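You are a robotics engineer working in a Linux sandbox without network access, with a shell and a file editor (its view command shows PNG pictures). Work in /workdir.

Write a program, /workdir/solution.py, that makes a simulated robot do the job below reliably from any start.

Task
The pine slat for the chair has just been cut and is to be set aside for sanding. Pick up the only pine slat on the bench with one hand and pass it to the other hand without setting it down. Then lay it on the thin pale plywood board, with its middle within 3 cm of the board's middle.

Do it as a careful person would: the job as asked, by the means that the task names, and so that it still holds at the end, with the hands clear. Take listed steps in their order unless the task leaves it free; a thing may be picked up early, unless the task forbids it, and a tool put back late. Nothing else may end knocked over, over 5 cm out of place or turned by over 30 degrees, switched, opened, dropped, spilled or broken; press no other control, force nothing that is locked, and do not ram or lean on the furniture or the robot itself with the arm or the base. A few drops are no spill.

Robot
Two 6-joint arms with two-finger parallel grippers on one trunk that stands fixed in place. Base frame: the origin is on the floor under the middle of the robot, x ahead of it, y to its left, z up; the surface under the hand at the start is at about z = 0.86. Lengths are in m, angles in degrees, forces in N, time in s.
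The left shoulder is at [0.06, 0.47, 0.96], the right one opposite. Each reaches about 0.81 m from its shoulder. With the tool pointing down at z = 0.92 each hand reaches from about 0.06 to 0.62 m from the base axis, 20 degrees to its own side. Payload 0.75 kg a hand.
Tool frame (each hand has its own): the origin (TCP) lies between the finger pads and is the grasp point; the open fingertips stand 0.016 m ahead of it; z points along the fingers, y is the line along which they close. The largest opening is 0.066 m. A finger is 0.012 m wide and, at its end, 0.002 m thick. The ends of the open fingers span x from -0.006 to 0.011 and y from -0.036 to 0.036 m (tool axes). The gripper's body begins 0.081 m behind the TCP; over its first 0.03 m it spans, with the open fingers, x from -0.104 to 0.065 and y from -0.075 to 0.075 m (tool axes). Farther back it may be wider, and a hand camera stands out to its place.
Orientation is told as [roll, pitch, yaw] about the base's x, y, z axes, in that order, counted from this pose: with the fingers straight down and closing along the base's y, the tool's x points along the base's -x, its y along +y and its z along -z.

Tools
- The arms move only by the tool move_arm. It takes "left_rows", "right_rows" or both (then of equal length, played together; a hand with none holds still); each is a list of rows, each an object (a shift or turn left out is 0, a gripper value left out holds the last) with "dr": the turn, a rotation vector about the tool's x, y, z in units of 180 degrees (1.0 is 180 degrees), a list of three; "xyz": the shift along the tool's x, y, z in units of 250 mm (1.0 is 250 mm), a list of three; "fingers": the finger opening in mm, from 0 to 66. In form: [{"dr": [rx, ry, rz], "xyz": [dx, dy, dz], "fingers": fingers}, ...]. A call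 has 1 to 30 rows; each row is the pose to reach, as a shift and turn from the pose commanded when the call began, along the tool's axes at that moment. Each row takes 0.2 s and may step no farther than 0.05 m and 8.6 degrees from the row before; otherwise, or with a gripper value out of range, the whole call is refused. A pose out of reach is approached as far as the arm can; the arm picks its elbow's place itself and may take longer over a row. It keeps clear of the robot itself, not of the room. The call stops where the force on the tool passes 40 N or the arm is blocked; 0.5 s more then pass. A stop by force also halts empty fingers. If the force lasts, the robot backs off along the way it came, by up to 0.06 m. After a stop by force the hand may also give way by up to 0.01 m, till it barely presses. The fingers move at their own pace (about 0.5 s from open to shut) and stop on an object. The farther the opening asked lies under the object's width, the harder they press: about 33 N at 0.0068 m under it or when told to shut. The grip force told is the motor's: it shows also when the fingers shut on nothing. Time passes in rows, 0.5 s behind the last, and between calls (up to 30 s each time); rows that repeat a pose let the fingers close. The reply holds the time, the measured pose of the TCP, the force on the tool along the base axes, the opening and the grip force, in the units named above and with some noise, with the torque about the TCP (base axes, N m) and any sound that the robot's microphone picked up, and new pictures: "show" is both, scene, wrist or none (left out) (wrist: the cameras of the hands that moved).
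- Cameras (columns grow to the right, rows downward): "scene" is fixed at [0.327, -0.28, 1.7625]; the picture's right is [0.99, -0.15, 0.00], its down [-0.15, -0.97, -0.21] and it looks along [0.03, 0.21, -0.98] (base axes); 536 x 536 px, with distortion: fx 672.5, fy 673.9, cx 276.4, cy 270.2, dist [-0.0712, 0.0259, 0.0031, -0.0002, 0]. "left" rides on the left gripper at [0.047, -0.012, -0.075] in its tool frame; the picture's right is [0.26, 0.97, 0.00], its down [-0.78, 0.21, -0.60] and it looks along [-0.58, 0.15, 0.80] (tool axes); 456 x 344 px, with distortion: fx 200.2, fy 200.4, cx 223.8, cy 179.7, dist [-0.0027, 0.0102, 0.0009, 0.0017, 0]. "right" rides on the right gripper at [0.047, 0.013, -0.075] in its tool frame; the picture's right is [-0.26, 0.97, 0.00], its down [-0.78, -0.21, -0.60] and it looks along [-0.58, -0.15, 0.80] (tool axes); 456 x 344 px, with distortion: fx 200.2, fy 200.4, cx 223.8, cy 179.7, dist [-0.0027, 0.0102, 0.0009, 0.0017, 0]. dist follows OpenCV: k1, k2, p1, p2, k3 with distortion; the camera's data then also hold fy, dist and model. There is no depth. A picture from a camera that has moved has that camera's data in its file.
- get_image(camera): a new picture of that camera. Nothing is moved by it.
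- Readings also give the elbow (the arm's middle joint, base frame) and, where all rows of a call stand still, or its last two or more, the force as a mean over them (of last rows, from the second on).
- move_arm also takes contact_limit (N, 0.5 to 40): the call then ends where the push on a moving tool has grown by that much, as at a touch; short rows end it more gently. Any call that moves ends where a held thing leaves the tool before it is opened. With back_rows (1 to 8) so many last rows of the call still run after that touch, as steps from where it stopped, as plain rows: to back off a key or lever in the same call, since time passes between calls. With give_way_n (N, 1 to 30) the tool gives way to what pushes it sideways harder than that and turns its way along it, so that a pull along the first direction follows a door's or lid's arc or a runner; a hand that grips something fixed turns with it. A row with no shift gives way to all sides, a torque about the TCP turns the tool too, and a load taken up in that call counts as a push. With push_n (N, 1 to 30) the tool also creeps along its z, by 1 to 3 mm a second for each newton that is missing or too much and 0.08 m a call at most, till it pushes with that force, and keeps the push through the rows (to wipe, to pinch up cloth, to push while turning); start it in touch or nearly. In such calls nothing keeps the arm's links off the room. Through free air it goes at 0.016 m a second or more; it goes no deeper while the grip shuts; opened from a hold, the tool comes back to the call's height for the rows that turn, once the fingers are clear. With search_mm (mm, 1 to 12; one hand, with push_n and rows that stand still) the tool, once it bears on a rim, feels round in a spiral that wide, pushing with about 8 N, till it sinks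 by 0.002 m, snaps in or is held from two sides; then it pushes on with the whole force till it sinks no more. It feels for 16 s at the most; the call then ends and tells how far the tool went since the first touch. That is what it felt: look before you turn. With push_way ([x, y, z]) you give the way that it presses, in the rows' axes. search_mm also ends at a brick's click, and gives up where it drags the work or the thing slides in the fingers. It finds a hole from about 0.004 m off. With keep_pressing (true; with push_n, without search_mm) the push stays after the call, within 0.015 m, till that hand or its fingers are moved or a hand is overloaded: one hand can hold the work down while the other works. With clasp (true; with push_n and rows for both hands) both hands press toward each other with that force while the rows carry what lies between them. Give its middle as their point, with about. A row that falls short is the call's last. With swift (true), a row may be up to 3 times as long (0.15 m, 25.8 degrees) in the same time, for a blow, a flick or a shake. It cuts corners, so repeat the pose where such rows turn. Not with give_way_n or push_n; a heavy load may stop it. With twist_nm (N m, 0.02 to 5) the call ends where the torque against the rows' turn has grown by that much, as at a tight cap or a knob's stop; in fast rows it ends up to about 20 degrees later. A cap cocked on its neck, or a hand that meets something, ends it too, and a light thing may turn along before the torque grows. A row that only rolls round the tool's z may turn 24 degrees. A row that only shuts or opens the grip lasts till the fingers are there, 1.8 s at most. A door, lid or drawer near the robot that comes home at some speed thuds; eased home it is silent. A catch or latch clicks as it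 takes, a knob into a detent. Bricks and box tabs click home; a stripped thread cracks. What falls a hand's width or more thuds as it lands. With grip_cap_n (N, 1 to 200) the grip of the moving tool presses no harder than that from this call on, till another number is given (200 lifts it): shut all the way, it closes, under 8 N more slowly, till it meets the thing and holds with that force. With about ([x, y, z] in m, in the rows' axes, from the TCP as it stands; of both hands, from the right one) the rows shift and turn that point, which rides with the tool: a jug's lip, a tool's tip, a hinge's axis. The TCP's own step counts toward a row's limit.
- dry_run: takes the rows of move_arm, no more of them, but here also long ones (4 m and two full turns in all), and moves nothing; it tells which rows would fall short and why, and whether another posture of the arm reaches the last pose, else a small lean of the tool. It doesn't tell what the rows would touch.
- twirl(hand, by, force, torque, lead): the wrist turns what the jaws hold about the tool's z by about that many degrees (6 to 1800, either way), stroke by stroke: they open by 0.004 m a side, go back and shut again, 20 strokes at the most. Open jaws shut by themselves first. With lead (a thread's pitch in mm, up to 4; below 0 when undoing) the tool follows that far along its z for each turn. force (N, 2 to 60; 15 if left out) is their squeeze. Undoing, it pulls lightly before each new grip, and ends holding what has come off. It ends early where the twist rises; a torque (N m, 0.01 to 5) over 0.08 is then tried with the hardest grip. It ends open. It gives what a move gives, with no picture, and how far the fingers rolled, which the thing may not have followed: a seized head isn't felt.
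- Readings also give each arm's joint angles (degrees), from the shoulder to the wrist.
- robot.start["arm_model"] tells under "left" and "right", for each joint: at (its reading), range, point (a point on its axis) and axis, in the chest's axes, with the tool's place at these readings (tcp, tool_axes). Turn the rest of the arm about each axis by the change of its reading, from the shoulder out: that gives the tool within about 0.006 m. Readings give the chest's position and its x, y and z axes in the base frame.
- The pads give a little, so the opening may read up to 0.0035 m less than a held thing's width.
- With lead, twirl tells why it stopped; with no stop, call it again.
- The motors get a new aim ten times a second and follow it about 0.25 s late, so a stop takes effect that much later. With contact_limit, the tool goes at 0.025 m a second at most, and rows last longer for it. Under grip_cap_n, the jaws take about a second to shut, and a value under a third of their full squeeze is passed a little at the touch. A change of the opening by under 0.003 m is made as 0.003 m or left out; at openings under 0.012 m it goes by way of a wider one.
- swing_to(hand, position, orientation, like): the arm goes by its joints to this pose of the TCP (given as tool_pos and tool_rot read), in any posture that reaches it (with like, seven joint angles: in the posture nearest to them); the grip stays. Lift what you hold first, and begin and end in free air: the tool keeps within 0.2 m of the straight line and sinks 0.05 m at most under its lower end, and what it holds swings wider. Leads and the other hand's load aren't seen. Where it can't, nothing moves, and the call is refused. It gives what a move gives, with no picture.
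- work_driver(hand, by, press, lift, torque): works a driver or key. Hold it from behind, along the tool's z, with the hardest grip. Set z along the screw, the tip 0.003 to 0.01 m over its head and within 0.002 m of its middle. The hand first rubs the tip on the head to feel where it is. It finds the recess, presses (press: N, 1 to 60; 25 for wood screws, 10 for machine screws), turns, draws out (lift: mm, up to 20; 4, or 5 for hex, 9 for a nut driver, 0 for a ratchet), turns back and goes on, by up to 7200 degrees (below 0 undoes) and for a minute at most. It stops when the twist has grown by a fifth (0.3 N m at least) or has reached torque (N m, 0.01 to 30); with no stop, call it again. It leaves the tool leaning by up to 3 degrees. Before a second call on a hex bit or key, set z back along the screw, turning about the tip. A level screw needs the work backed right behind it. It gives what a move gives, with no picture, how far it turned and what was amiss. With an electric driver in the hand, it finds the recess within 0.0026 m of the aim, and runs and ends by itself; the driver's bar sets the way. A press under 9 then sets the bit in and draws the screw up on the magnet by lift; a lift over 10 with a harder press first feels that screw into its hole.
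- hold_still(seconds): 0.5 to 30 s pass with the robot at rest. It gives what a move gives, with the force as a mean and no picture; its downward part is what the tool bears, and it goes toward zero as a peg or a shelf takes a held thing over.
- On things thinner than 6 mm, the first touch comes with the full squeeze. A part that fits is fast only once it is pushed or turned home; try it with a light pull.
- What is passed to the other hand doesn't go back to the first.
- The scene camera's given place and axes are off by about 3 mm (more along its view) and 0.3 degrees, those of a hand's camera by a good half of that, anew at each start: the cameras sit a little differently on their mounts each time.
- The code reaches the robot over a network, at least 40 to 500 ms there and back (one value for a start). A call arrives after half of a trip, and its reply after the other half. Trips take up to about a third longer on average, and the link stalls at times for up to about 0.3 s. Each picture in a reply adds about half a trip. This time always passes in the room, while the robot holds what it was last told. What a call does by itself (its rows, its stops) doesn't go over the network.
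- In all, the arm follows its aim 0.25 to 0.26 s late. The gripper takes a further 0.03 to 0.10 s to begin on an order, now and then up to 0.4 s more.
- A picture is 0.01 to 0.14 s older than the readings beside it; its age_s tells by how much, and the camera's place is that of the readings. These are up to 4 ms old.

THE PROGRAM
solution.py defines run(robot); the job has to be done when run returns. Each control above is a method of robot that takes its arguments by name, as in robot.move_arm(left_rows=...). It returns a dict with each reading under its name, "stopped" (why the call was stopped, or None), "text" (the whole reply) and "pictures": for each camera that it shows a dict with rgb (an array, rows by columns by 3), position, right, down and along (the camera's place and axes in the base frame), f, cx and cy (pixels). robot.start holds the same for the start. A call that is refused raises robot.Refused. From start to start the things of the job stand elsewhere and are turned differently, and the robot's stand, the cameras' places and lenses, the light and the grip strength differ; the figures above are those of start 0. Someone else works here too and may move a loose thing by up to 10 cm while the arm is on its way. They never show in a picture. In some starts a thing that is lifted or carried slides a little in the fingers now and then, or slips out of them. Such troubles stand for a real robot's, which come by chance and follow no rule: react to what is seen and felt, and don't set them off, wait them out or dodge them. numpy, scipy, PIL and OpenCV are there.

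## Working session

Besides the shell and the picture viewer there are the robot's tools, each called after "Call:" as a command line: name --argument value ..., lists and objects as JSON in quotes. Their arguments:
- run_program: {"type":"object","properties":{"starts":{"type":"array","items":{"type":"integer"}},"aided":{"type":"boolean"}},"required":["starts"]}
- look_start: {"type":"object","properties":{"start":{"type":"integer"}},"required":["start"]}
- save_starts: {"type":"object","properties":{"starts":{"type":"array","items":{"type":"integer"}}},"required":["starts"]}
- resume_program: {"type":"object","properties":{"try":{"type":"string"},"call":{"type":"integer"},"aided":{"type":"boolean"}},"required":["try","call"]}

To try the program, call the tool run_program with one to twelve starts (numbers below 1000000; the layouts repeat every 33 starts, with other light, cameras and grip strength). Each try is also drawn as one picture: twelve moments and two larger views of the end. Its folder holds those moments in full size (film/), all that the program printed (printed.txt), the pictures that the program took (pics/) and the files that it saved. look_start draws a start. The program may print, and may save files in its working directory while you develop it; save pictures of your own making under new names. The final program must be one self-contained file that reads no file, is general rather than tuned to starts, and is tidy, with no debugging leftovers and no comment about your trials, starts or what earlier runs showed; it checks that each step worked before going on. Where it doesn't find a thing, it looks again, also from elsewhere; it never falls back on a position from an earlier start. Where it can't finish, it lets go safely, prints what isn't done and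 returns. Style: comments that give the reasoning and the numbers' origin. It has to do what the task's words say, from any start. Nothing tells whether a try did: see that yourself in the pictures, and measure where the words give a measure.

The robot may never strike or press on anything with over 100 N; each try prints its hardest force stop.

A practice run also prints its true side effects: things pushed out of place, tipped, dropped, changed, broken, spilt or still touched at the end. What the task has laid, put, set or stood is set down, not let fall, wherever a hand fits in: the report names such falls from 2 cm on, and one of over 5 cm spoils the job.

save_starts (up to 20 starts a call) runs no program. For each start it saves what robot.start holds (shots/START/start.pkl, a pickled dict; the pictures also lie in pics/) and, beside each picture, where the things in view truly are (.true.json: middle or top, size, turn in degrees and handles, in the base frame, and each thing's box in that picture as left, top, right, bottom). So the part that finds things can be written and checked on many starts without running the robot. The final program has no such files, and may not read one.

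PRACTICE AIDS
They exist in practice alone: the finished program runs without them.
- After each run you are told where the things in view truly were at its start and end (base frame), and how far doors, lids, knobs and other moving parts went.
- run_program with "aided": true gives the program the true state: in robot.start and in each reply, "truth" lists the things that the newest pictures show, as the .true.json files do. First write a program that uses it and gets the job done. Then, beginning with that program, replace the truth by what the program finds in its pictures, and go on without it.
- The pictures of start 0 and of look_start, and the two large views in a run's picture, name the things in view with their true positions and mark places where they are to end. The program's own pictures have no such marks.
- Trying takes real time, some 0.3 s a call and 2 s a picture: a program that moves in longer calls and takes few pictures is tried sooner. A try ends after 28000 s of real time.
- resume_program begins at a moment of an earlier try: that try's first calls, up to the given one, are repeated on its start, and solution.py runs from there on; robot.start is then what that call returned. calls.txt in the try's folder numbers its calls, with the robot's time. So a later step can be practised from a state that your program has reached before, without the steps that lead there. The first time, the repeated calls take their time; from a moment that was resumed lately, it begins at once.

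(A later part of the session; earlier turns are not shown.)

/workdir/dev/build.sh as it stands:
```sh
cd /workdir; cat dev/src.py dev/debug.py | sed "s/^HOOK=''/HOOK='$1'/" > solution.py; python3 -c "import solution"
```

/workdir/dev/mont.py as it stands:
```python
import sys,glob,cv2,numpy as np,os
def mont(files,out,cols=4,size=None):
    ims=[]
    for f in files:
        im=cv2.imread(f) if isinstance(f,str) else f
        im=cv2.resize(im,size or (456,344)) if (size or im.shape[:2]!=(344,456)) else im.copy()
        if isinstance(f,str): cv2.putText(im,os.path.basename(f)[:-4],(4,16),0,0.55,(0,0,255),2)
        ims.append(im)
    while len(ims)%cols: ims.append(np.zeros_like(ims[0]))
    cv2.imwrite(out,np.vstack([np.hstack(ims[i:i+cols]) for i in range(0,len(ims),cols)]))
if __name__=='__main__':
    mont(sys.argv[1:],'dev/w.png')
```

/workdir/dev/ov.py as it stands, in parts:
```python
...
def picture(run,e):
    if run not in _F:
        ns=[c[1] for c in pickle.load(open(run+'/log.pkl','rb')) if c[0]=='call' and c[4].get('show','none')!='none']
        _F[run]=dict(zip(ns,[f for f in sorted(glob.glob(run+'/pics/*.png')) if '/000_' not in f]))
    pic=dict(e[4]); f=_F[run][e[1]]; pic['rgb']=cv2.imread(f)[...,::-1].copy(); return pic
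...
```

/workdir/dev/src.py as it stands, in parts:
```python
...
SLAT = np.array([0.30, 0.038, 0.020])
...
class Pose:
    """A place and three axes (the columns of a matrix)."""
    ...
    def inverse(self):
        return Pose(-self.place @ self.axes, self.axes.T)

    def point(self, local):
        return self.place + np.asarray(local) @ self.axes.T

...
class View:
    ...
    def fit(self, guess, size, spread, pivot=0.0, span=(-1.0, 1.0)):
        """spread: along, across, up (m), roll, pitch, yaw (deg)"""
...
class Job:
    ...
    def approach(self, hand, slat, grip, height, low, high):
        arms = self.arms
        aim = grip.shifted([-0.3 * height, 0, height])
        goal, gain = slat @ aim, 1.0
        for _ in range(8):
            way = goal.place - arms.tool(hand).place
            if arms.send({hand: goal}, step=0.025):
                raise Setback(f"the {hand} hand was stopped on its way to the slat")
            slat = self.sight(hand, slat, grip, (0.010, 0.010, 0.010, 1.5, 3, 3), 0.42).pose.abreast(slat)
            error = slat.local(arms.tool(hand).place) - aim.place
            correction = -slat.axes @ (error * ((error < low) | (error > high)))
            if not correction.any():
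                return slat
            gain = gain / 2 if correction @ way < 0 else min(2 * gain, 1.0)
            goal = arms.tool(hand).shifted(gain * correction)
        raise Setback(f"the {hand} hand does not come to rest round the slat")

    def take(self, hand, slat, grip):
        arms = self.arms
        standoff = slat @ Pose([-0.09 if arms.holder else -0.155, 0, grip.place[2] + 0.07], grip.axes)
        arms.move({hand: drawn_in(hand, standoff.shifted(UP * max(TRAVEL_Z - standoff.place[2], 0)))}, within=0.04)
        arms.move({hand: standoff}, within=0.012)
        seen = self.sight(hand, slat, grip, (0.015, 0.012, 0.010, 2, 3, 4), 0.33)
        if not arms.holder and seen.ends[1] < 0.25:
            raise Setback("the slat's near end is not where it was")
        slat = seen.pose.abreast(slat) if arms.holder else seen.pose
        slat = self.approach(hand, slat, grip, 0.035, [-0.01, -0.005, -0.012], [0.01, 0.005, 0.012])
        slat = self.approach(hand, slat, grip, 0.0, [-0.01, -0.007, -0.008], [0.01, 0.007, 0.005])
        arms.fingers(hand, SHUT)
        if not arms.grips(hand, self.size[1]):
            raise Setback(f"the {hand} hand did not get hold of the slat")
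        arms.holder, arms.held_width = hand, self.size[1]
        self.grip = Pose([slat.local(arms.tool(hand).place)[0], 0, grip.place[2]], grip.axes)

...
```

```bash
cd /workdir && for s in 122 119 126 25 123 103 98; do echo == $s; sed -n '/HOOK repick/,/Setback/p' runs/018_start$s/trace.txt | sed 's/take<pick//; s/ w6[0-9.]* g0//' | cut -c1-150 | head -24; done
```

```text
== 122
HOOK repick
 58 t130  Lx12 [ 330.9  -10.1 1060.8] [  0.3 -34.7  -0.6] F[-7.  23.4 -9.6] S[0.484, -0.017, 0.879] y180.0 t0
 59 t132  Lx5 [335.7 -16.4 964.2] [ -0.4 -35.2  -0.3] F[ 1.  -5.7  6.4] S[0.484, -0.017, 0.879] y180.0 t0
 60    fit left S  sides[67.1 67.4] ends[83.5 81. ] d[-10.2   3.7  -2.8] ypr[ 4.9 -2.2 -0.2] tcp[-139.7    2.2   89.6] [ -4.9 -33.   -0.2]
 61 t135  Lx6 [405.7 -11.2 918.1] [  0.4 -37.1   4.5] F[-9.5 20.5 -0.8] S[0.484, -0.017, 0.879] y180.0 t0
 62    fit left S  sides[57.8 70. ] ends[92.  35.4] d[17.9 -0.4 25. ] ypr[-1.1  8.7  0.3] tcp[-90.9   0.5  12.9] [  1.2 -43.9  -0. ]
 63 t137  Lx4 [407.8 -11.5 926.3] [  0.9 -37.3   4.1] F[-7.3 16.3 -4.7] S[0.484, -0.017, 0.879] y180.0 t0
 64    fit left S  sides[57.6 76. ] ends[89.  25.8] d[13.7 -0.2  5.9] ypr[0.  1.8 0.1] tcp[-89.7   0.6  14.4] [  1.  -45.6   0.4]
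 65 t139  Lx4 [411.5 -11.  948. ] [  2.1 -37.    3.4] F[-4.8  9.1 -7.4] S[0.484, -0.017, 0.879] y180.0 t0
 66    fit left S  sides[50.6 74.8] ends[83.4 22.5] d[12.8 -0.  12.7] ypr[-0.1  2.3  0.3] tcp[-89.5   1.3  22.6] [  0.5 -47.6   1.3]
 67 t142  Lx4 [416.5 -11.2 974. ] [  1.7 -37.1   3.6] F[-5.8 12.6 -7.8] S[0.484, -0.017, 0.879] y180.0 t0
 68    fit left S  sides[52.6 71.4] ends[80.9  0. ] d[-13.7  -0.5  16.5] ypr[-0.2  2.2  0.3] tcp[-64.5   1.5  32.2] [  1.3 -49.9   0.5]
 69 t144  Lx4 [429.2 -11.4 997.2] [  0.2 -37.5   4.5] F[-14.4  26.9  -6.8] S[0.484, -0.017, 0.879] y180.0 t0
 70    fit left S  sides[44.6 68.9] ends[80.5  0. ] d[-9.5 -1.  14.4] ypr[-0.2  2.   0.3] tcp[-63.7   2.1  42.7] [  3.1 -52.4  -2.1]
 71 t147  Lx7 [435.9 -11.2 962. ] [  1.1 -21.    2.6] F[ 1.8 -4.1  3.7] S[0.484, -0.017, 0.879] y180.0 t0
 72    fit left S  sides[53.6 73.9] ends[79.7  0. ] d[ 5.6  2.8 -4.4] ypr[ 0.7  0.3 -0.2] tcp[-63.5  -1.3  14.3] [ -0.8 -36.2   0.3]
 73 t150 fingers<take Lx4 [435.5 -10.7 960.7] [  1.3 -20.7   2.8] F[ 0.4 -0.6  1.2] w0.0 g25 S[0.484, -0.017, 0.879] y180.0 t0
Setback: the left hand did not get hold of the slat
== 119
HOOK repick
 58 t138  Lx11 [ 353.5   26.4 1062.5] [  0.1 -35.3  10.9] F[-8.6 23.3 -9.4] S[0.502, 0.055, 0.879] y-169.0 t0
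 59 t139  Lx5 [356.3  21.2 964.6] [ -0.4 -35.5  11.6] F[ 0.9 -4.1  6.4] S[0.502, 0.055, 0.879] y-169.0 t0
 60    fit left S  sides[71.4 86.9] ends[77.3 50.9] d[21.5  1.9 -4.1] ypr[1.2 1.8 0.5] tcp[-179.8   -1.7   85.1] [ -0.6 -37.3  -0.9]
 61 t142  Lx7 [462.   49.5 915.7] [  1.3 -33.   12.1] F[-14.7  20.1  -0.2] S[0.502, 0.055, 0.879] y-169.0 t0
 62    fit left S  sides[66.2 86.1] ends[76.5 42.9] d[29.4  1.5 28.8] ypr[-1.8  9.3 -0.7] tcp[-99.9  -0.5   4.9] [  1.3 -44.2   1.3]
 63 t145  Lx4 [465.8  49.4 929.1] [  1.7 -32.8  11.7] F[-12.4  16.7  -4.5] S[0.502, 0.055, 0.879] y-169.0 t0
 64    fit left S  sides[64.9 84.8] ends[72.8 18.2] d[12.8 -0.7  1.2] ypr[0.8 0.  0.6] tcp[-86.6   0.3  17.8] [  0.5 -44.    1. ]
 65 t147  Lx4 [470.7  50.6 952.9] [  2.1 -32.7  11.4] F[-10.7  13.8  -4.9] S[0.502, 0.055, 0.879] y-169.0 t0
 66    fit left S  sides[61.5 86.3] ends[80.3 42.9] d[29.1  0.3 18.8] ypr[-0.7  7.4 -0.3] tcp[-105.    -0.6   18.3] [  0.8 -51.3   1.6]
 67 t150  Lx4 [479.8  52.6 988.3] [  1.1 -33.   12. ] F[-18.1  24.7  -7. ] S[0.502, 0.055, 0.879] y-169.0 t0
 68    fit left S  sides[61.  84.7] ends[80.2 30.8] d[28.2 -0.3 17.4] ypr[-0.7  6.8 -0.2] tcp[-112.9   -0.4   30. ] [  2.2 -58.4   0.4]
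 69 t152  Lx4 [502.8  56.3 995. ] [  1. -33.  12.] F[-20.7  25.9  -7.1] S[0.502, 0.055, 0.879] y-169.0 t0
 70    fit left S  sides[60.5 85.3] ends[81.  32.7] d[19.7 -0.4  8.2] ypr[ 0.2  3.4 -0.5] tcp[-90.3  -0.7  36. ] [  1.5 -61.8   1. ]
 71 t155  Lx9 [502.1  57.  980.8] [  0.3 -20.3  11.5] F[-8.   7.8 -1.2] S[0.502, 0.055, 0.879] y-169.0 t0
 72    fit left S  sides[51.4 84.4] ends[84.  37.9] d[27.3  1.6  3.3] ypr[-0.5  1.8  0.5] tcp[-92.4  -1.5  19.1] [  1.9 -50.9  -0.3]
 73 t156  Lx1 [500.1  57.7 948.8] [  2.4 -19.1  10.9] F[ 23.7 -26.6   4.3] S[0.502, 0.055, 0.879] y-169.0 t0
 74    fit left S  sides[25.6 28. ] ends[50.8 26.3] d[28.5 -1.5 -6.1] ypr[ 0.1 -5.3  0.1] tcp[-79.6   1.5  -1.9] [  0.9 -44.4   2.4]
Setback: the left hand's camera does not show the slat where it should be
== 126
HOOK repick
 68 t248  Lx11 [ 327.    14.6 1061.7] [  0.6 -34.9  -1.5] F[-5.9 20.5 -7.6] S[0.489, 0.016, 0.879] y179.0 t0
 69 t250  Lx5 [333.1  10.6 965.7] [ -0.5 -35.3  -0.7] F[ 0.3 -4.2  7.3] S[0.489, 0.016, 0.879] y179.0 t0
 70    fit left S  sides[71. 82.] ends[89.6 78.8] d[ 3.8 27.6 -8.9] ypr[-0.4  1.6  0.1] tcp[-160.3  -30.1   92.4] [  0.5 -36.9  -0.6]
 71 t254  Lx7 [422.2  42.4 910.1] [  0.7 -33.2  -1. ] F[-9.1 15.4  0.1] S[0.489, 0.016, 0.879] y179.0 t0
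 72    fit left S  sides[85.6 90.1] ends[89.9 32.9] d[20.1 -9.  37.5] ypr[-1.4 11.9 -4.2] tcp[-90.2  11.3  -3.7] [ -2.4 -46.8   6.1]
 73 t257  Lx4 [428.3  37.1 930. ] [  0.6 -33.2  -1.2] F[-9.8 15.  -3.4] S[0.489, 0.016, 0.879] y179.0 t0
 74    fit left S  sides[86.8 90.6] ends[90.6 24.4] d[25.8 -4.4 14.2] ypr[-0.5  2.9 -2. ] tcp[-101.5    9.2    1. ] [ -4.8 -49.5   9.4]
 75 t260  Lx4 [440.6  31.4 977.2] [  0.2 -33.4  -0.9] F[-12.   19.5  -5.3] S[0.489, 0.016, 0.879] y179.0 t0
 76    fit left S  sides[87. 88.] ends[87.8 27.2] d[18.2 -8.2 33. ] ypr[ 3.   5.7 -2.6] tcp[-96.7   8.4  12.2] [-12.  -54.8  14.6]
 77 t263  Lx4 [ 465.5   27.7 1003.5] [  0.3 -33.3  -1. ] F[-16.5  23.1  -7.6] S[0.489, 0.016, 0.879] y179.0 t0
 78    fit left S  sides[86.6 85.3] ends[86.5 21.5] d[21.6 -6.8 23.3] ypr[-1.   4.3 -2.4] tcp[-92.2   5.7  20. ] [-16.5 -58.4  20.9]
 79 t266  Lx4 [ 477.2   27.1 1026.6] [  0.3 -33.3  -1. ] F[-17.6  24.9 -10.1] S[0.489, 0.016, 0.879] y179.0 t0
 80    fit left S  sides[84.1 85.9] ends[80.  19.7] d[11.6 -6.8 18. ] ypr[-2.7  4.5 -2.7] tcp[-86.2   4.8  25.3] [-20.5 -62.   28.5]
 81 t269  Lx4 [ 487.3   30.  1043.3] [  0.3 -33.3  -1. ] F[-19.2  25.7 -11.7] S[0.489, 0.016, 0.879] y179.0 t0
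 82    fit left S  sides[82.5 84.8] ends[79.4  6.7] d[14.9 -4.5 13.6] ypr[0.2 2.6 0.1] tcp[-91.6   8.3  29.7] [-22.5 -64.5  30.5]
 83 t272  Lx4 [ 493.5   27.4 1052.9] [  0.1 -33.4  -1. ] F[-8.2  8.8 -2.5] S[0.489, 0.016, 0.879] y179.0 t0
 84    fit left S  sides[82.8 88.6] ends[75.7  7. ] d[14.9 -6.6  6.4] ypr[0.3 1.4 0. ] tcp[-92.   10.6  31.9] [-23.9 -65.7  31.9]
 85 t275  Lx4 [ 493.7   27.5 1051.5] [  0.2 -33.3  -1. ] F[-5.8  9.2 -1. ] S[0.489, 0.016, 0.879] y179.0 t0
 86    fit left S  sides[82.9 88.7] ends[78.6  5.7] d[17.6  0.1  0.2] ypr[-0.1  0.  -0.1] tcp[-94.8  10.3  31.9] [-24.  -65.7  31.9]
Setback: the left hand does not come to rest round the slat
== 25
HOOK repick
 62 t200  Lx12 [ 258.9   -1.1 1058. ] [  0.5 -35.1   6.6] F[-2.9 23.3 -9.7] S[0.413, 0.015, 0.879] y-172.0 t0
 63 t201  Lx5 [262.1  -5.4 964.2] [ -0.8 -35.4   8. ] F[ 0.2 -4.8  6.2] S[0.413, 0.015, 0.879] y-172.0 t0
 64    fit left S  sides[66.6 79.2] ends[83.2 74.4] d[ -2.5 -13.    4.1] ypr[-3.2 -3.2  0.4] tcp[-149.9    6.    85.8] [  4.  -32.2  -1. ]
 65 t204  Lx6 [345.1  -3.7 925.4] [  1.3 -38.    3.3] F[-2.6  4.7  3.1] S[0.413, 0.015, 0.879] y-172.0 t0
 66    fit left S  sides[51.1 83.4] ends[89.3  0. ] d[ 2.6  3.8 -3.3] ypr[0.1 1.1 0.2] tcp[-72.5  -2.9  45.8] [ -0.4 -36.    0.1]
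 67 t207  Lx4 [360.2  -1.8 893.7] [  0.6 -37.4   4. ] F[ 0.9 -5.5  5.5] S[0.413, 0.015, 0.879] y-172.0 t0
 68    fit left S  sides[54.7 69.2] ends[82.6 31.5] d[29.4 -2.1 19.5] ypr[ 2.5  6.9 -3.3] tcp[-84.5   2.4  -9.4] [ -5.5 -41.9   4.7]
 69 t209  Lx1 [359.5   0.6 892.2] [  1.8 -37.1   3. ] F[-2.4  6.5 -2.1] S[0.413, 0.015, 0.879] y-172.0 t0
 70    fit left S  sides[61. 80.] ends[69.4 32.6] d[30.  -1.6  0.9] ypr[ 2.3  0.5 -1. ] tcp[-87.2   7.8 -11.1] [ -9.8 -41.9   7.3]
 71 t211  Lx4 [362.   -3.9 910.9] [  2.2 -36.9   2.8] F[-4.9 13.4 -4.3] S[0.413, 0.015, 0.879] y-172.0 t0
 72    fit left S  sides[63.9 78.9] ends[90.2 16.2] d[ 30.  -15.3  13. ] ypr[-6.2  3.5 -1.4] tcp[-88.7  13.6  -6.9] [ -5.3 -45.2  10.1]
 73 t214  Lx4 [367.1 -16.  939.9] [  1.1 -37.3   3.7] F[-9.2 23.9 -3.4] S[0.413, 0.015, 0.879] y-172.0 t0
 74    fit left S  sides[70.2 89.1] ends[88.7 20.6] d[ 27.  -17.1  21. ] ypr[-4.4  2.9 -1.5] tcp[-85.4  13.7  -1.4] [ -1.9 -48.5  11.1]
 75 t217  Lx4 [369.8 -27.7 952.7] [  1.2 -37.2   3.7] F[-9.9 26.4 -4.1] S[0.413, 0.015, 0.879] y-172.0 t0
 76    fit left S  sides[68.1 87.3] ends[87.2  8.6] d[ 30.  -17.    8.9] ypr[-3.3  1.2 -0.6] tcp[-88.4  15.6   0.7] [  0.7 -49.6  12.2]
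 77 t219  Lx4 [371.4 -41.2 964.6] [  1.2 -37.3   3.7] F[-9.2 29.4 -5.3] S[0.413, 0.015, 0.879] y-172.0 t0
 78    fit left S  sides[69.3 89.4] ends[86.5 18.4] d[ 29.1 -13.5   7.7] ypr[ 0.8  1.1 -0.2] tcp[-86.1  14.4   2.6] [ -0.4 -50.8  12.5]
 79 t222  Lx4 [371.4 -55.6 966.4] [  1.3 -37.3   3.6] F[-10.9  31.9  -6.1] S[0.413, 0.015, 0.879] y-172.0 t0
 80    fit left S  sides[48.2 73.2] ends[79.9  0. ] d[  3.8 -24.4  15.2] ypr[-7.9 -5.7  0.8] tcp[-65.   23.7 -12.6] [  7.4 -45.   12.6]
 81 t224  Lx4 [370.7 -64.6 977.1] [  1.3 -37.2   3.6] F[-5.4 16.2 -1.7] S[0.413, 0.015, 0.879] y-172.0 t0
 82    fit left S  sides[57.5 71.7] ends[80.9  0. ] d[ 15.5 -11.2   8.6] ypr[ 0.2  0.9 -0.2] tcp[-70.7  24.2 -12.1] [  7.3 -45.8  12.5]
Setback: the left hand does not come to rest round the slat
== 123
HOOK repick
 59 t138  Lx10 [ 257.7   87.7 1060.6] [  1.3 -35.2 -12.9] F[-2.9 15.3 -5.6] S[0.41, 0.057, 0.879] y168.0 t0
 60 t140  Lx5 [261.3  73.7 966.9] [ -1.2 -35.8 -12. ] F[-0.2 -3.7  7.7] S[0.41, 0.057, 0.879] y168.0 t0
 61    fit left S  sides[63.3 82.9] ends[74.3 66.3] d[-1.6 12.1  0.7] ypr[-0.9 -0.4  0.1] tcp[-150.7  -20.5   87.4] [  1.2 -35.4  -1.2]
 62 t143  Lx6 [342.8  79.9 918.7] [  0.4 -34.8 -13. ] F[-7.  13.3  0.9] S[0.41, 0.057, 0.879] y168.0 t0
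 63    fit left S  sides[88.1 88.4] ends[91.9 21.8] d[29.7 -7.3 39.2] ypr[ 2. 10. -5.] tcp[-101.3   13.2   -6.4] [ -6.9 -44.    7.7]
 64 t146  Lx4 [347.6  72.7 936.2] [  1.2 -34.5 -13.9] F[-4.6  9.3 -6.1] S[0.41, 0.057, 0.879] y168.0 t0
 65    fit left S  sides[87.  90.4] ends[91.4 16.4] d[26.4 -3.6 13.7] ypr[-0.3  2.3 -3.1] tcp[-102.     9.2   -3.2] [-11.2 -45.2  13.7]
 66 t148  Lx4 [356.9  68.5 974.4] [  2.6 -33.6 -14.8] F[-0.8  1.3 -9.6] S[0.41, 0.057, 0.879] y168.0 t0
 67    fit left S  sides[87.8 90.5] ends[85.4 15.9] d[22.5 -7.4 28.6] ypr[ 2.2  4.7 -3.1] tcp[-96.7   9.9   4.2] [-18.6 -48.   21. ]
 68 t151  Lx4 [ 369.4   64.3 1016.2] [  2.5 -33.6 -14.8] F[-0.1  1.2 -9.4] S[0.41, 0.057, 0.879] y168.0 t0
 69    fit left S  sides[87.  88.3] ends[84.5 17.9] d[24.  -8.8 30.9] ypr[ 1.5  4.5 -2.6] tcp[-101.4    9.    13.2] [-25.  -51.3  27.1]
 70 t153  Lx4 [ 390.9   61.6 1061.3] [  0.7 -34.9 -13.7] F[-9.6 17.5 -8.6] S[0.41, 0.057, 0.879] y168.0 t0
 71    fit left S  sides[81.7 89.3] ends[78.7 10.1] d[18.5 -9.5 34.4] ypr[ 0.7  5.5 -1.8] tcp[-96.8   7.7  23.6] [-31.2 -56.8  32.9]
 72 t156  Lx4 [ 411.4   56.  1075.4] [  0.6 -34.9 -13.7] F[-11.8  17.7  -9.9] S[0.41, 0.057, 0.879] y168.0 t0
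 73    fit left S  sides[84.7 86.2] ends[73.  13.1] d[21.6 -2.5 15.1] ypr[ 0.3  3.2 -4.1] tcp[-92.1   0.6  27.8] [-39.6 -57.   42.3]
 74 t158  Lx4 [ 420.7   59.9 1090.3] [  0.7 -34.9 -13.7] F[-13.1  19.  -10.6] S[0.41, 0.057, 0.879] y168.0 t0
 75    fit left S  sides[83.2 83.4] ends[75.3  0. ] d[27.6 -1.6 12.4] ypr[-1.5  1.9 -0.1] tcp[-100.3    0.8   31.9] [-40.3 -58.4  44.9]
 76 t161  Lx4 [ 428.1   62.9 1100.4] [  0.6 -34.9 -13.7] F[-13.9  20.2 -11.3] S[0.41, 0.057, 0.879] y168.0 t0
 77    fit left S  sides[83.3 85.6] ends[73.  12.1] d[14.9 -2.8  9.5] ypr[0.8 1.7 0.2] tcp[-88.8   4.1  34.3] [-42.8 -59.7  46.7]
 78 t165  Lx12 [ 429.4   50.9 1075. ] [-17.3   0.2  -0.9] F[-22.   21.8 -14.9] S[0.41, 0.057, 0.879] y168.0 t0
 79    fit left S  sides[82.2 77.9] ends[71.3 23.6] d[30.  -8.3 24. ] ypr[ 0.6  3.9 -4.1] tcp[-86.    9.7 -13.2] [ -3.8 -38.7   5.1]
 80 t167  Lx4 [ 432.8   50.2 1079.2] [-17.3   0.3  -0.9] F[-6.3  5.6 -3. ] S[0.41, 0.057, 0.879] y168.0 t0
 81    fit left S  sides[68.3 69.3] ends[71.5 17.4] d[30.  -0.9  4. ] ypr[ 0.9  0.8 -1. ] tcp[-87.    9.2 -12.3] [ -5.5 -39.3   6.4]
== 103
HOOK repick
 58 t145  Lx12 [ 355.9  -13.3 1059. ] [  0.8 -35.   -6.1] F[-4.9 16.7 -4.5] S[0.517, -0.033, 0.879] y174.0 t0
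 59 t146  Lx5 [360.  -24.9 966.1] [ -0.1 -35.4  -5.7] F[-0.5 -2.4  5. ] S[0.517, -0.033, 0.879] y174.0 t0
 60    fit left S  sides[74.9 80.3] ends[88.6 54.1] d[ 22.4 -12.6  -5.1] ypr[-1.3  3.1 -0.1] tcp[-182.2    3.8   85.2] [  1.2 -38.5   0.1]
 61 t150  Lx7 [470.2 -40.8 913. ] [ -0.3 -31.8  -6.9] F[-16.4  26.5  -2.9] S[0.517, -0.033, 0.879] y174.0 t0
 62    fit left S  sides[68.  77.6] ends[89.6 18. ] d[29.7  4.2 26.1] ypr[-0.6  5.8  0.7] tcp[-98.7  -3.5   8.6] [  1.4 -40.7  -1.2]
 63 t152  Lx4 [473.6 -42.1 933.8] [ -0.5 -32.   -6.8] F[-13.3  19.9  -2.2] S[0.517, -0.033, 0.879] y174.0 t0
 64    fit left S  sides[61.  75.3] ends[88.9 26.7] d[30.  -2.5 10.8] ypr[-0.5  2.9  0.1] tcp[-101.8   -2.    15. ] [  2.1 -43.7  -1.6]
 65 t155  Lx4 [475.  -41.7 937.9] [ -0.4 -31.8  -6.8] F[-9.2 14.3 -0.3] S[0.517, -0.033, 0.879] y174.0 t0
 66    fit left S  sides[61.2 74.6] ends[89.  25.2] d[29.4 -1.3  4.7] ypr[-0.5  0.7  1.2] tcp[-101.9    0.3   15.6] [  3.8 -44.3  -3.2]
 67 t157  Lx4 [475.  -40.7 940.6] [ -0.2 -31.7  -6.9] F[-6.8 10.6 -0.7] S[0.517, -0.033, 0.879] y174.0 t0
 68    fit left S  sides[65.8 88.4] ends[77.  34.8] d[ 14.  -11.8  30. ] ypr[-4.4  0.5  0.2] tcp[-88.3  10.8 -12. ] [  8.5 -44.6  -3.5]
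 69 t159  Lx5 [475.2 -41.3 943.1] [ -0.6 -31.9  -6.7] F[ 1.5 -2.4  1.4] S[0.517, -0.033, 0.879] y174.0 t0
 70    fit left S  sides[69.8 86.3] ends[83.3 32.8] d[14.9 -5.5 -0.4] ypr[-4.4 -0.2 -1. ] tcp[-89.9  14.6 -12.4] [ 11.7 -44.4  -1.7]
 71 t161  Lx5 [474.1 -39.1 934.8] [  0.7 -31.   -7.4] F[ 1.6 -3.8 -1.6] S[0.517, -0.033, 0.879] y174.0 t0
 72    fit left S  sides[71.1 86.9] ends[88.5 51.6] d[ 11.6  -2.7 -10.6] ypr[-2.2 -1.5  0. ] tcp[-85.   17.4 -16.5] [ 12.2 -41.8   0.7]
 73 t163  Lx5 [474.2 -39.9 933.3] [  0.7 -31.   -7.5] F[ 0.6 -0.3 -4.1] S[0.517, -0.033, 0.879] y174.0 t0
 74    fit left S  sides[34. 64.] ends[ 8.2 35.5] d[15.8 -1.5  3. ] ypr[-1.6  0.6 -0.5] tcp[-91.3  17.7  -9.9] [ 14.1 -43.    0.1]
Setback: the left hand's camera does not show the slat where it should be
== 98
HOOK repick
 67 t218  Lx11 [ 276.7   11.8 1061.2] [  0.2 -35.6  19.2] F[ -4.2  28.2 -11.7] S[0.427, 0.023, 0.879] y-161.0 t0
 68 t219  Lx5 [284.5 -23.2 962.8] [  0.1 -35.4  19.3] F[-2.9 10.3  1.9] S[0.427, 0.023, 0.879] y-161.0 t0
 69    fit left S  sides[68.4 83.5] ends[83.4 80.7] d[-14.2  -4.2 -10.2] ypr[-1.   2.5 -0.5] tcp[-146.8    1.1   89.7] [  0.4 -37.9   0.7]
 70 t222  Lx6 [357.8  -1.7 916.5] [ -1.4 -32.4  19.7] F[-0.5 -2.8  5.6] S[0.427, 0.023, 0.879] y-161.0 t0
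 71    fit left S  sides[41.2 84.1] ends[84.3  0. ] d[17.3  1.6  4.2] ypr[0.7 1.3 0.6] tcp[-86.8  -1.9  42. ] [  0.6 -36.2  -1.6]
Setback: the left hand's camera does not show the slat where it should be
```

```bash
cd /workdir && python3 dev/ov.py 018_start122:62,64 018_start119:62 018_start126:72 018_start25:66,68 018_start123:63 018_start103:62 018_start98:71 018_start122:60 018_start126:70 018_start123:61
```

```text
(no output)
```

View /workdir/dev/w.png

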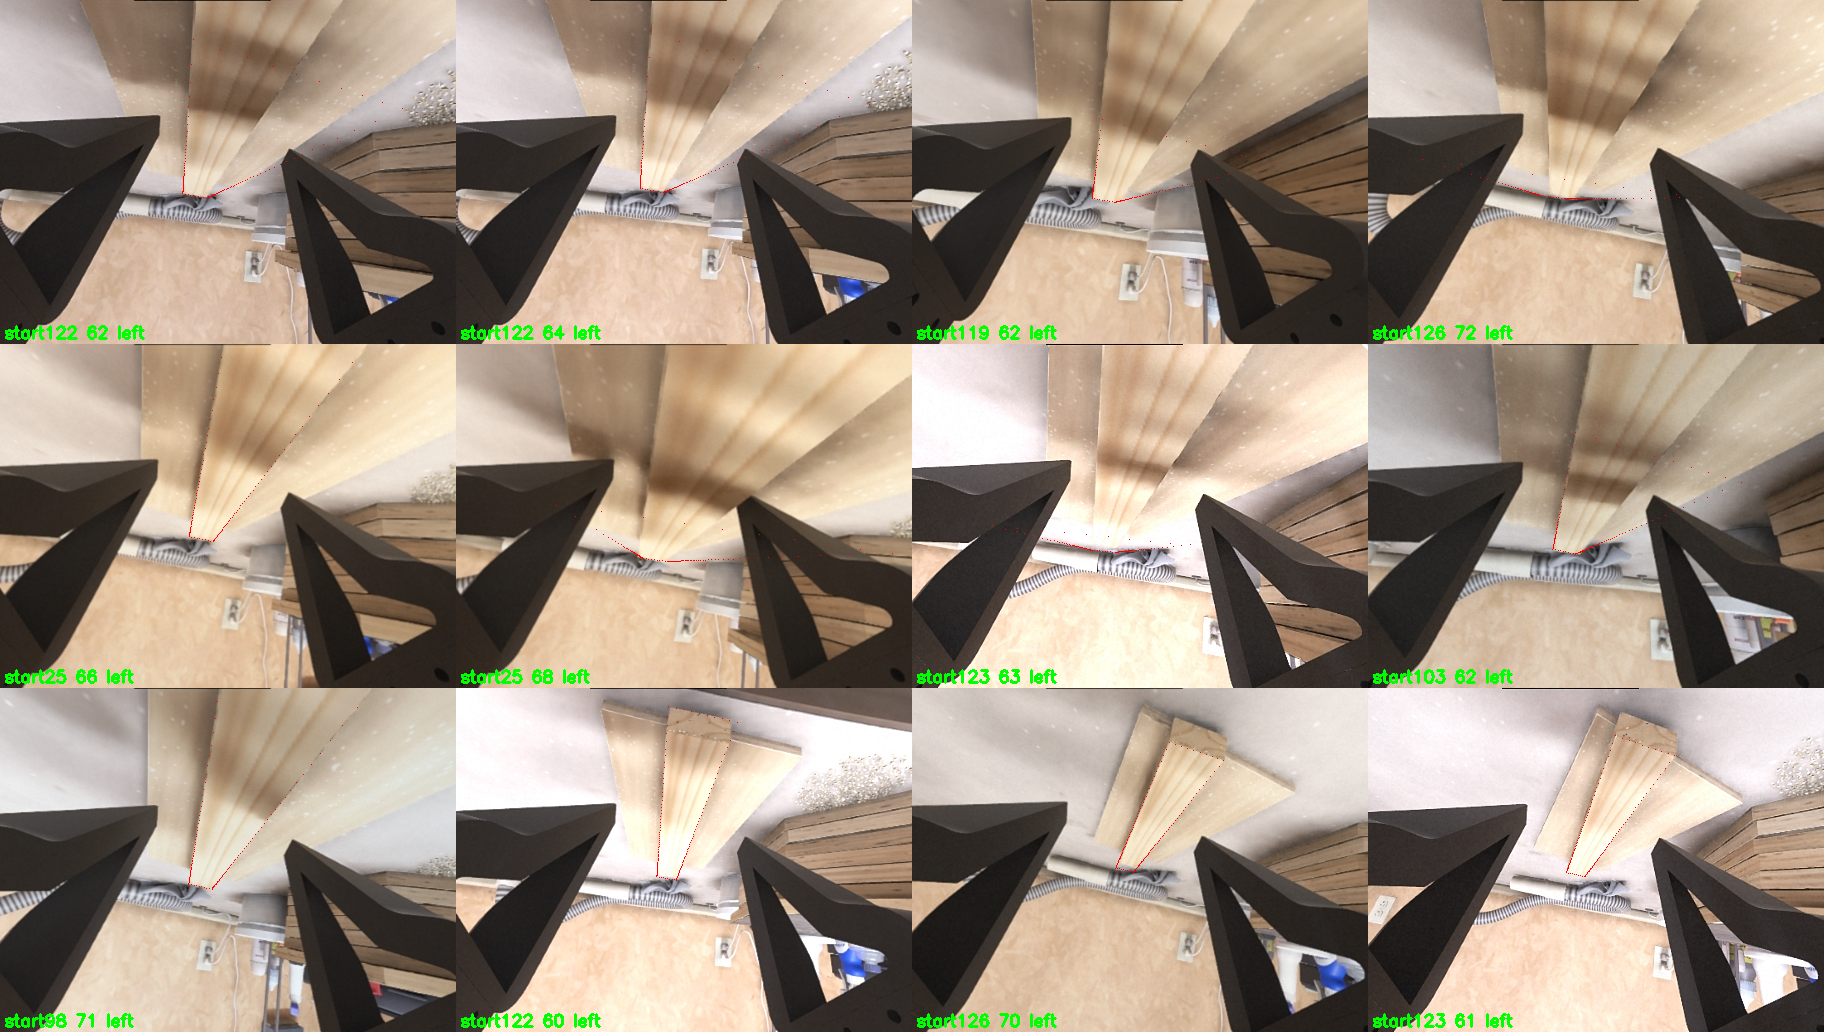

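```bash
cd /workdir && cat > dev/t11.py <<'E'
import sys,pickle,glob; sys.path.insert(0,'dev')
from src import *
np.set_printoptions(precision=1,suppress=True,linewidth=200)
pat=sys.argv[1]
for who,cam in (('take<pick','right'),('take<hand_over','left')):
    D={0:[],1:[],2:[]}
    for run in sorted(glob.glob(pat)):
        k=0; base=None
        for e in pickle.load(open(run+'/log.pkl','rb')):
            if e[0]=='fit' and e[3]==who and e[2]==cam:
                k=0 if e[7][0]>0.012 else k+1
                if min(e[11])<0.55: continue
                d=Pose(*e[5]).inverse()@Pose(*e[10]); a=np.array([e[8],0,0])
                D[min(k,2)].append(np.r_[(d.point(a)-a)*1000,Rotation.from_matrix(d.axes).as_rotvec(degrees=True)])
    for k in D:
        v=np.array(D[k]); print(who,k,len(v),'mean',v.mean(0),'sd',v.std(0),'max',np.abs(v).max(0))
E
python3 dev/t11.py 'runs/01[2367]*'; echo; grep -h "fit left S take<hand_over" runs/018*/trace.txt | cut -c33-170 | head -50
```

```text
take<pick 0 38 mean [ 1.  -0.9 -2.2  0.3  0.2  0.2] sd [ 7.6 11.6  8.6  0.9  2.7  3. ] max [23.3 27.6 21.9  4.1  6.1  7.1]
take<pick 1 40 mean [ 4.4  0.9  0.6  0.   0.1 -0. ] sd [1.6 4.2 3.9 0.2 1.  0.3] max [ 8.3  8.8 11.1  0.4  3.4  1. ]
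take<pick 2 66 mean [ 5.3  0.1 -0.4  0.   0.1  0. ] sd [1.5 0.8 0.9 0.3 0.5 0.1] max [9.8 1.8 3.7 0.7 1.8 0.4]
take<hand_over 0 41 mean [15.3  0.6  3.7  0.1 -0.5 -1. ] sd [12.4  7.2 17.4  0.5  2.3  3.4] max [43.2 15.8 34.5  2.3  6.3  8.2]
take<hand_over 1 44 mean [15.5 -0.2  1.   0.1  0.1 -0.1] sd [8.9 2.9 5.7 0.5 2.2 0.6] max [30.  10.  16.   2.6  9.9  1.3]
take<hand_over 2 100 mean [15.6 -0.  -0.7  0.  -0.1  0.1] sd [8.1 1.2 3.2 0.4 0.6 0.4] max [30.   4.3 16.   2.1  2.5  1.2]

 sides[76.4 81.1] ends[32.6  0. ] d[-2.5 10.5 29.1] ypr[-4.4  0.2 -0.1] tcp[-85.4 -13.5  52.3] [  3.9 -35.3   0.5]
 sides[78.4 78.2] ends[44.3  0. ] d[ 4.7 -1.3 -0.4] ypr[-0.5 -0.7  0.1] tcp[-62.6   1.   46. ] [  0.2 -34.1   0.2]
 sides[75.3 78. ] ends[56.5  0. ] d[ 6.5  1.4 -0.6] ypr[ 0.4  0.6 -0.2] tcp[-53.8  -0.8  13.4] [ -0.3 -35.6  -0.1]
 sides[75.9 78.7] ends[66.  0.] d[5.7 1.5 3.9] ypr[-0.7  0.1  0.1] tcp[-92.6  -2.1  82.1] [ -0.4 -35.4   0.5]
 sides[76.3 77.7] ends[66.2  0. ] d[ 5.3  0.6 -0.8] ypr[ 0.3 -0.  -0.1] tcp[-65.7  -0.7  41.2] [ -0.1 -34.9  -0.6]
 sides[76.  76.5] ends[71.5  0. ] d[10.4  0.3 -0. ] ypr[ 0.  -0.  -0.1] tcp[-55.8   2.5  14.4] [  0.  -35.3   0.6]
 sides[56.3 70.5] ends[29.3  0. ] d[-4.3  7.8  3.3] ypr[4.9 5.  0.8] tcp[-91.1  -5.4  78.6] [ -5.1 -40.6   0. ]
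 sides[77.  79.6] ends[49.8  0. ] d[ 6.2 -0.8  2.8] ypr[-1.3 -1.  -0.2] tcp[-61.    1.6  38.7] [  1.  -33.7  -0.2]
 sides[75.6 79.3] ends[60.1  0. ] d[ 5.6  0.8 -0.4] ypr[-0.1  0.2 -0.1] tcp[-51.6  -1.2  13.3] [  0.1 -35.3   0.3]
 sides[77.4 76.8] ends[64.7  0. ] d[ 2.5 -0.1  4.1] ypr[-0.2  0.8 -0.3] tcp[-91.5  -0.2  82.2] [ -0.3 -36.2   0.5]
 sides[69.6 67.6] ends[29.2  0. ] d[8.3 1.  0.3] ypr[ 0.2 -1.6  0.2] tcp[-69.1  -1.9  40.7] [ -0.2 -33.2  -0.8]
 sides[67.  66.1] ends[72.1  0. ] d[ 5.   0.1 -0.4] ypr[-0.2  0.7  0.1] tcp[-54.9   2.4  14.8] [  0.  -36.2   0.4]
 sides[76.5 78.7] ends[54.3  0. ] d[ 19.2 -11.4  -3. ] ypr[-0.8 -2.4  0.2] tcp[-103.7   11.9   85.6] [  0.5 -32.8  -0.3]
 sides[76.9 79.1] ends[68.7  0. ] d[10.1  5.  -2.7] ypr[ 0.5 -2.6 -0.2] tcp[-62.   -4.7  54.1] [ -0.5 -32.5   0.4]
 sides[67.3 76.4] ends[73.6  0. ] d[11.9  3.8  0.2] ypr[ 0.5 -0.4  0.2] tcp[-55.1  -6.7   8.5] [ -0.8 -34.9  -0.4]
 sides[75.5 76.4] ends[37.  0.] d[ 11.5  -1.9 -10.3] ypr[-1.8 -1.3 -0.2] tcp[-98.    0.4  97.4] [  1.1 -34.    0.8]
 sides[76.8 77.1] ends[48.4  0. ] d[ 5.3 -3.   4.3] ypr[ 0.5  0.9 -0.1] tcp[-60.6   1.1  35.2] [ -0.3 -35.3  -0.5]
 sides[75.5 75.2] ends[57.3  0. ] d[10.1 -0.5  0.4] ypr[-0.   0.7  0. ] tcp[-51.2   0.6  12.3] [ -0.3 -36.    0.5]
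 sides[77.2 79.7] ends[50.6  0. ] d[ 6.6  2.7 13.5] ypr[-1.5 -0.7  0.1] tcp[-93.9  -4.3  72.6] [  0.7 -34.3   0.4]
 sides[78.7 80.1] ends[38.6  0. ] d[ 4.7  2.7 -2.7] ypr[-0.1 -1.   0. ] tcp[-61.8  -3.5  43.5] [  0.2 -33.8  -0.5]
 sides[70.  78.4] ends[40.  0.] d[19.1  2.9 -2.1] ypr[ 0.4 -0.4 -0. ] tcp[-64.6  -0.9  16.5] [ -0.3 -35.    0.3]
 sides[69.9 73.7] ends[48.9  0. ] d[15.5  0.5 -0.1] ypr[ 0.  -0.  -0.2] tcp[-61.2  -1.7  10.3] [ -0.4 -34.9   0.5]
 sides[73.4 72.9] ends[20.2  0. ] d[18.3 -2.9  9.4] ypr[ 1.3 -2.3 -0.1] tcp[-103.3    5.4   73.3] [ -1.3 -32.6  -0.1]
 sides[76.7 77. ] ends[74.8  0. ] d[11.3  1.3 -1.9] ypr[ 0.4 -2.7 -0.1] tcp[-65.5  -2.5  52.6] [ -1.6 -32.5   0.7]
 sides[72.3 74.6] ends[69.7  0. ] d[11.   2.2 -0.2] ypr[ 0.5 -0.2  0.1] tcp[-56.9  -2.1  10.7] [  0.1 -34.9  -0.6]
```

```bash
cd /workdir && python3 - <<'E'
s=open('dev/src.py').read()
def rep(a,b):
    global s
    assert s.count(a)==1,(s.count(a),a)
    s=s.replace(a,b)
rep("(0.010, 0.010, 0.010, 1.5, 3, 3), 0.42)","(0.008, 0.004, 0.0035, 0.5, 1.3, 0.7), 0.38)")
rep("(0.015, 0.012, 0.010, 2, 3, 4), 0.33)","(0.015, 0.012, 0.012, 1.5, 2.5, 4), 0.38)")
open('dev/src.py','w').write(s)
E
cat > dev/t12.py <<'E'
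import sys,pickle,glob; sys.path.insert(0,'dev')
from src import *
from ov import picture
np.set_printoptions(precision=1,suppress=True,linewidth=200)
for run in sorted(glob.glob('runs/018*')):
    log=pickle.load(open(run+'/log.pkl','rb'))
    f=[e for e in log if e[0]=='fit' and e[3]=='take<pick' and e[2]=='left']
    if not f: continue
    g=Pose(*f[0][10]); 
    for e in f[1:3]:
        v=View(picture(run,e),False,Pose(*e[4]['board'])); r=v.fit(g,SLAT,(0.008, 0.004, 0.0035, 0.5, 1.3, 0.7),e[8])
        d=g.inverse()@r.pose; a=np.array([e[8],0,0]); print(run[5:],e[1],r.sides*100,r.ends*100,(d.point(a)-a)*1000,Rotation.from_matrix(d.axes).as_rotvec(degrees=True))
E
python3 dev/t12.py; sed -n '/HOOK slat/,$p' runs/018_start73/trace.txt | grep -v "find\|handview" | sed 's/take<pick//; s/ w6[0-9.]* g0//' | cut -c1-170 | grep -n -B12 -A6 "STOP"
```

```text
018_start103 62 [53.4 75.2] [89.2  0. ] [2.1 3.9 4.4] [-0.  -1.7 -0.2]
018_start103 64 [55.1 81.2] [89.5  0. ] [1.6 0.3 5.4] [ 0.1 -1.8 -0.4]
018_start119 62 [55.3 81.7] [75.8  0. ] [ 6.4 -1.5 -1.1] [-0.1 -0.4  0.2]
018_start119 64 [54.9 82. ] [77.2  0. ] [ 2.1 -1.9 -0.4] [-0.1 -0.2  0.1]
018_start122 62 [48.2 68.1] [91.9  0. ] [ 0.8 -4.3 -0. ] [-0.1  1.3 -0. ]
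018_start122 64 [47.  65.7] [89.5  0. ] [-2.1 -4.9  0. ] [ 0.1  0.7 -0.1]
018_start123 63 [53.5 50.4] [91.4  0. ] [ 3.3 -0.5  1.6] [-0.1 -1.2 -0.1]
018_start123 65 [62.2 75.2] [74.2  0. ] [5.4 0.1 0.3] [ 0.1  0.9 -0. ]
018_start126 72 [59.1 60.4] [91.2  0. ] [ 3.5 -2.2  1.7] [-0.   1.8  1.1]
018_start126 74 [52.4 72.7] [82.4  0. ] [ 3.  -2.2  1.7] [-0.1  0.8  0.5]
018_start25 64 [43.2 20.4] [58.6 58.4] [13.9  6.6 -1. ] [-0.2  0.1  0.5]
018_start25 66 [51.2 16.9] [71.3  0. ] [ 3.3 -8.  -6.9] [ 0.3  0.5 -0.3]
018_start73 105 [66.3 67.4] [90.4  0. ] [ 3.  -5.1  8. ] [ 0.  -0.8 -0.5]
018_start73 107 [61.8 73.7] [88.7  0. ] [ 3.  -5.2  7.9] [-0.1 -1.  -0.4]
018_start98 71 [42.9 84.4] [83.9  0. ] [4.5 1.2 3.8] [0.1 0.1 0.6]
2- 14 t142  Rx17 [ 272.3 -134.4 1058.9] [ -0.5 -35.7 -33.1] F[ -3.6 -15.5  -6.9] S[0.461, -0.144, 0.87] y-22.0 t0
3- 15 t144  Rx5 [ 271.8 -131.4  954.6] [  0.5 -34.9 -34.2] F[-0.2  1.9  5.6] S[0.461, -0.144, 0.87] y-22.0 t0
4- 16    fit right S  sides[4.3 4.3] ends[4.8 5.2] d[-2.   0.3 -0.1] ypr[0.3 0.8 0.2] tcp[-155.9    1.9   82.2] [ -0.7 -35.7   0.3]
5-Setback: the right hand's camera does not show the slat where it should be
6- 17 t148 let_go<recover Rx6 [ 254.3 -120.4 1009.6] [ -2.1 -35.8 -32.9] F[ 0.8  0.  -8.3] S[0.461, -0.144, 0.87] y-22.0 t0
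7- 18 t150 rise<park Rx4 [ 253.2 -119.  1060.4] [ -2.2 -35.6 -32.7] F[ 1.3  0.3 -8.4] S[0.461, -0.144, 0.87] y-22.0 t0
8- 19 t152 park<recover Rx9 [ 290.5 -403.4 1099.2] [ 2.1 -0.2  0. ] F[-3.7 -0.2 -8.7] S[0.461, -0.144, 0.87] y-22.0 t0
9- 20 scene  S[0.461, -0.144, 0.87] y-22.0 t0
10- 21 t165 hand_views<survey Rx13 [ 413.2 -164.7 1103.1] [ -0.1 -31.5  79.9] F[-13.   -8.   -7.8] S[0.461, -0.144, 0.87] y-22.0 t0
11- 23 t178 park<advance Rx13 [ 292.7 -396.2 1095.6] [0.5 0.4 0.6] F[10.   5.   6.1] S[0.461, -0.144, 0.87] y-22.0 t0
12- 24 t181  Lx9 [ 335.3  111.5 1059.8] [  1.1 -34.9  -5.7] F[-5.2 12.7 -3.7] S[0.461, -0.144, 0.87] y-22.0 t0
13- 25 t183  Lx5 [337.9 104.  983. ] [ -1.1 -37.   -4.9] F[-12.6   2.9  30.8] S[0.461, -0.144, 0.87] y-22.0 t0
14: 26 t184  Lx4 [337.1 104.6 983.4] [ -1.2 -37.4  -5.2] F[-2.9  8.  -3.3] S[0.461, -0.144, 0.87] y-22.0 t0 STOP stopped in row 3 (left hand): the force on the tool passed i
15- 27 t186  Lx4 [337.6 104.4 983.1] [ -1.4 -37.3  -5.4] F[-11.1  -0.1  26.3] S[0.461, -0.144, 0.87] y-22.0 t0
16-Setback: the arm did not get to its goal
17- 28 t188 let_go<recover Lx6 [ 319.2  110.  1020.7] [  1.3 -34.6  -5.5] F[ 0.9  0.1 -9. ] S[0.461, -0.144, 0.87] y-22.0 t0
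18- 29 t190 let_go<recover Lx4 [ 311.1  107.2 1054.4] [ -1.4 -36.8  -5.6] F[ 2.9  0.3 -7.8] S[0.461, -0.144, 0.87] y-22.0 t0
19- 30 t192 park<recover Lx9 [ 290.2  400.7 1099.2] [-1.7 -0.1 -0.1] F[ 0.9 -1.3 -8.1] S[0.461, -0.144, 0.87] y-22.0 t0
20- 31 scene  S[0.461, -0.144, 0.87] y-22.0 t0
```

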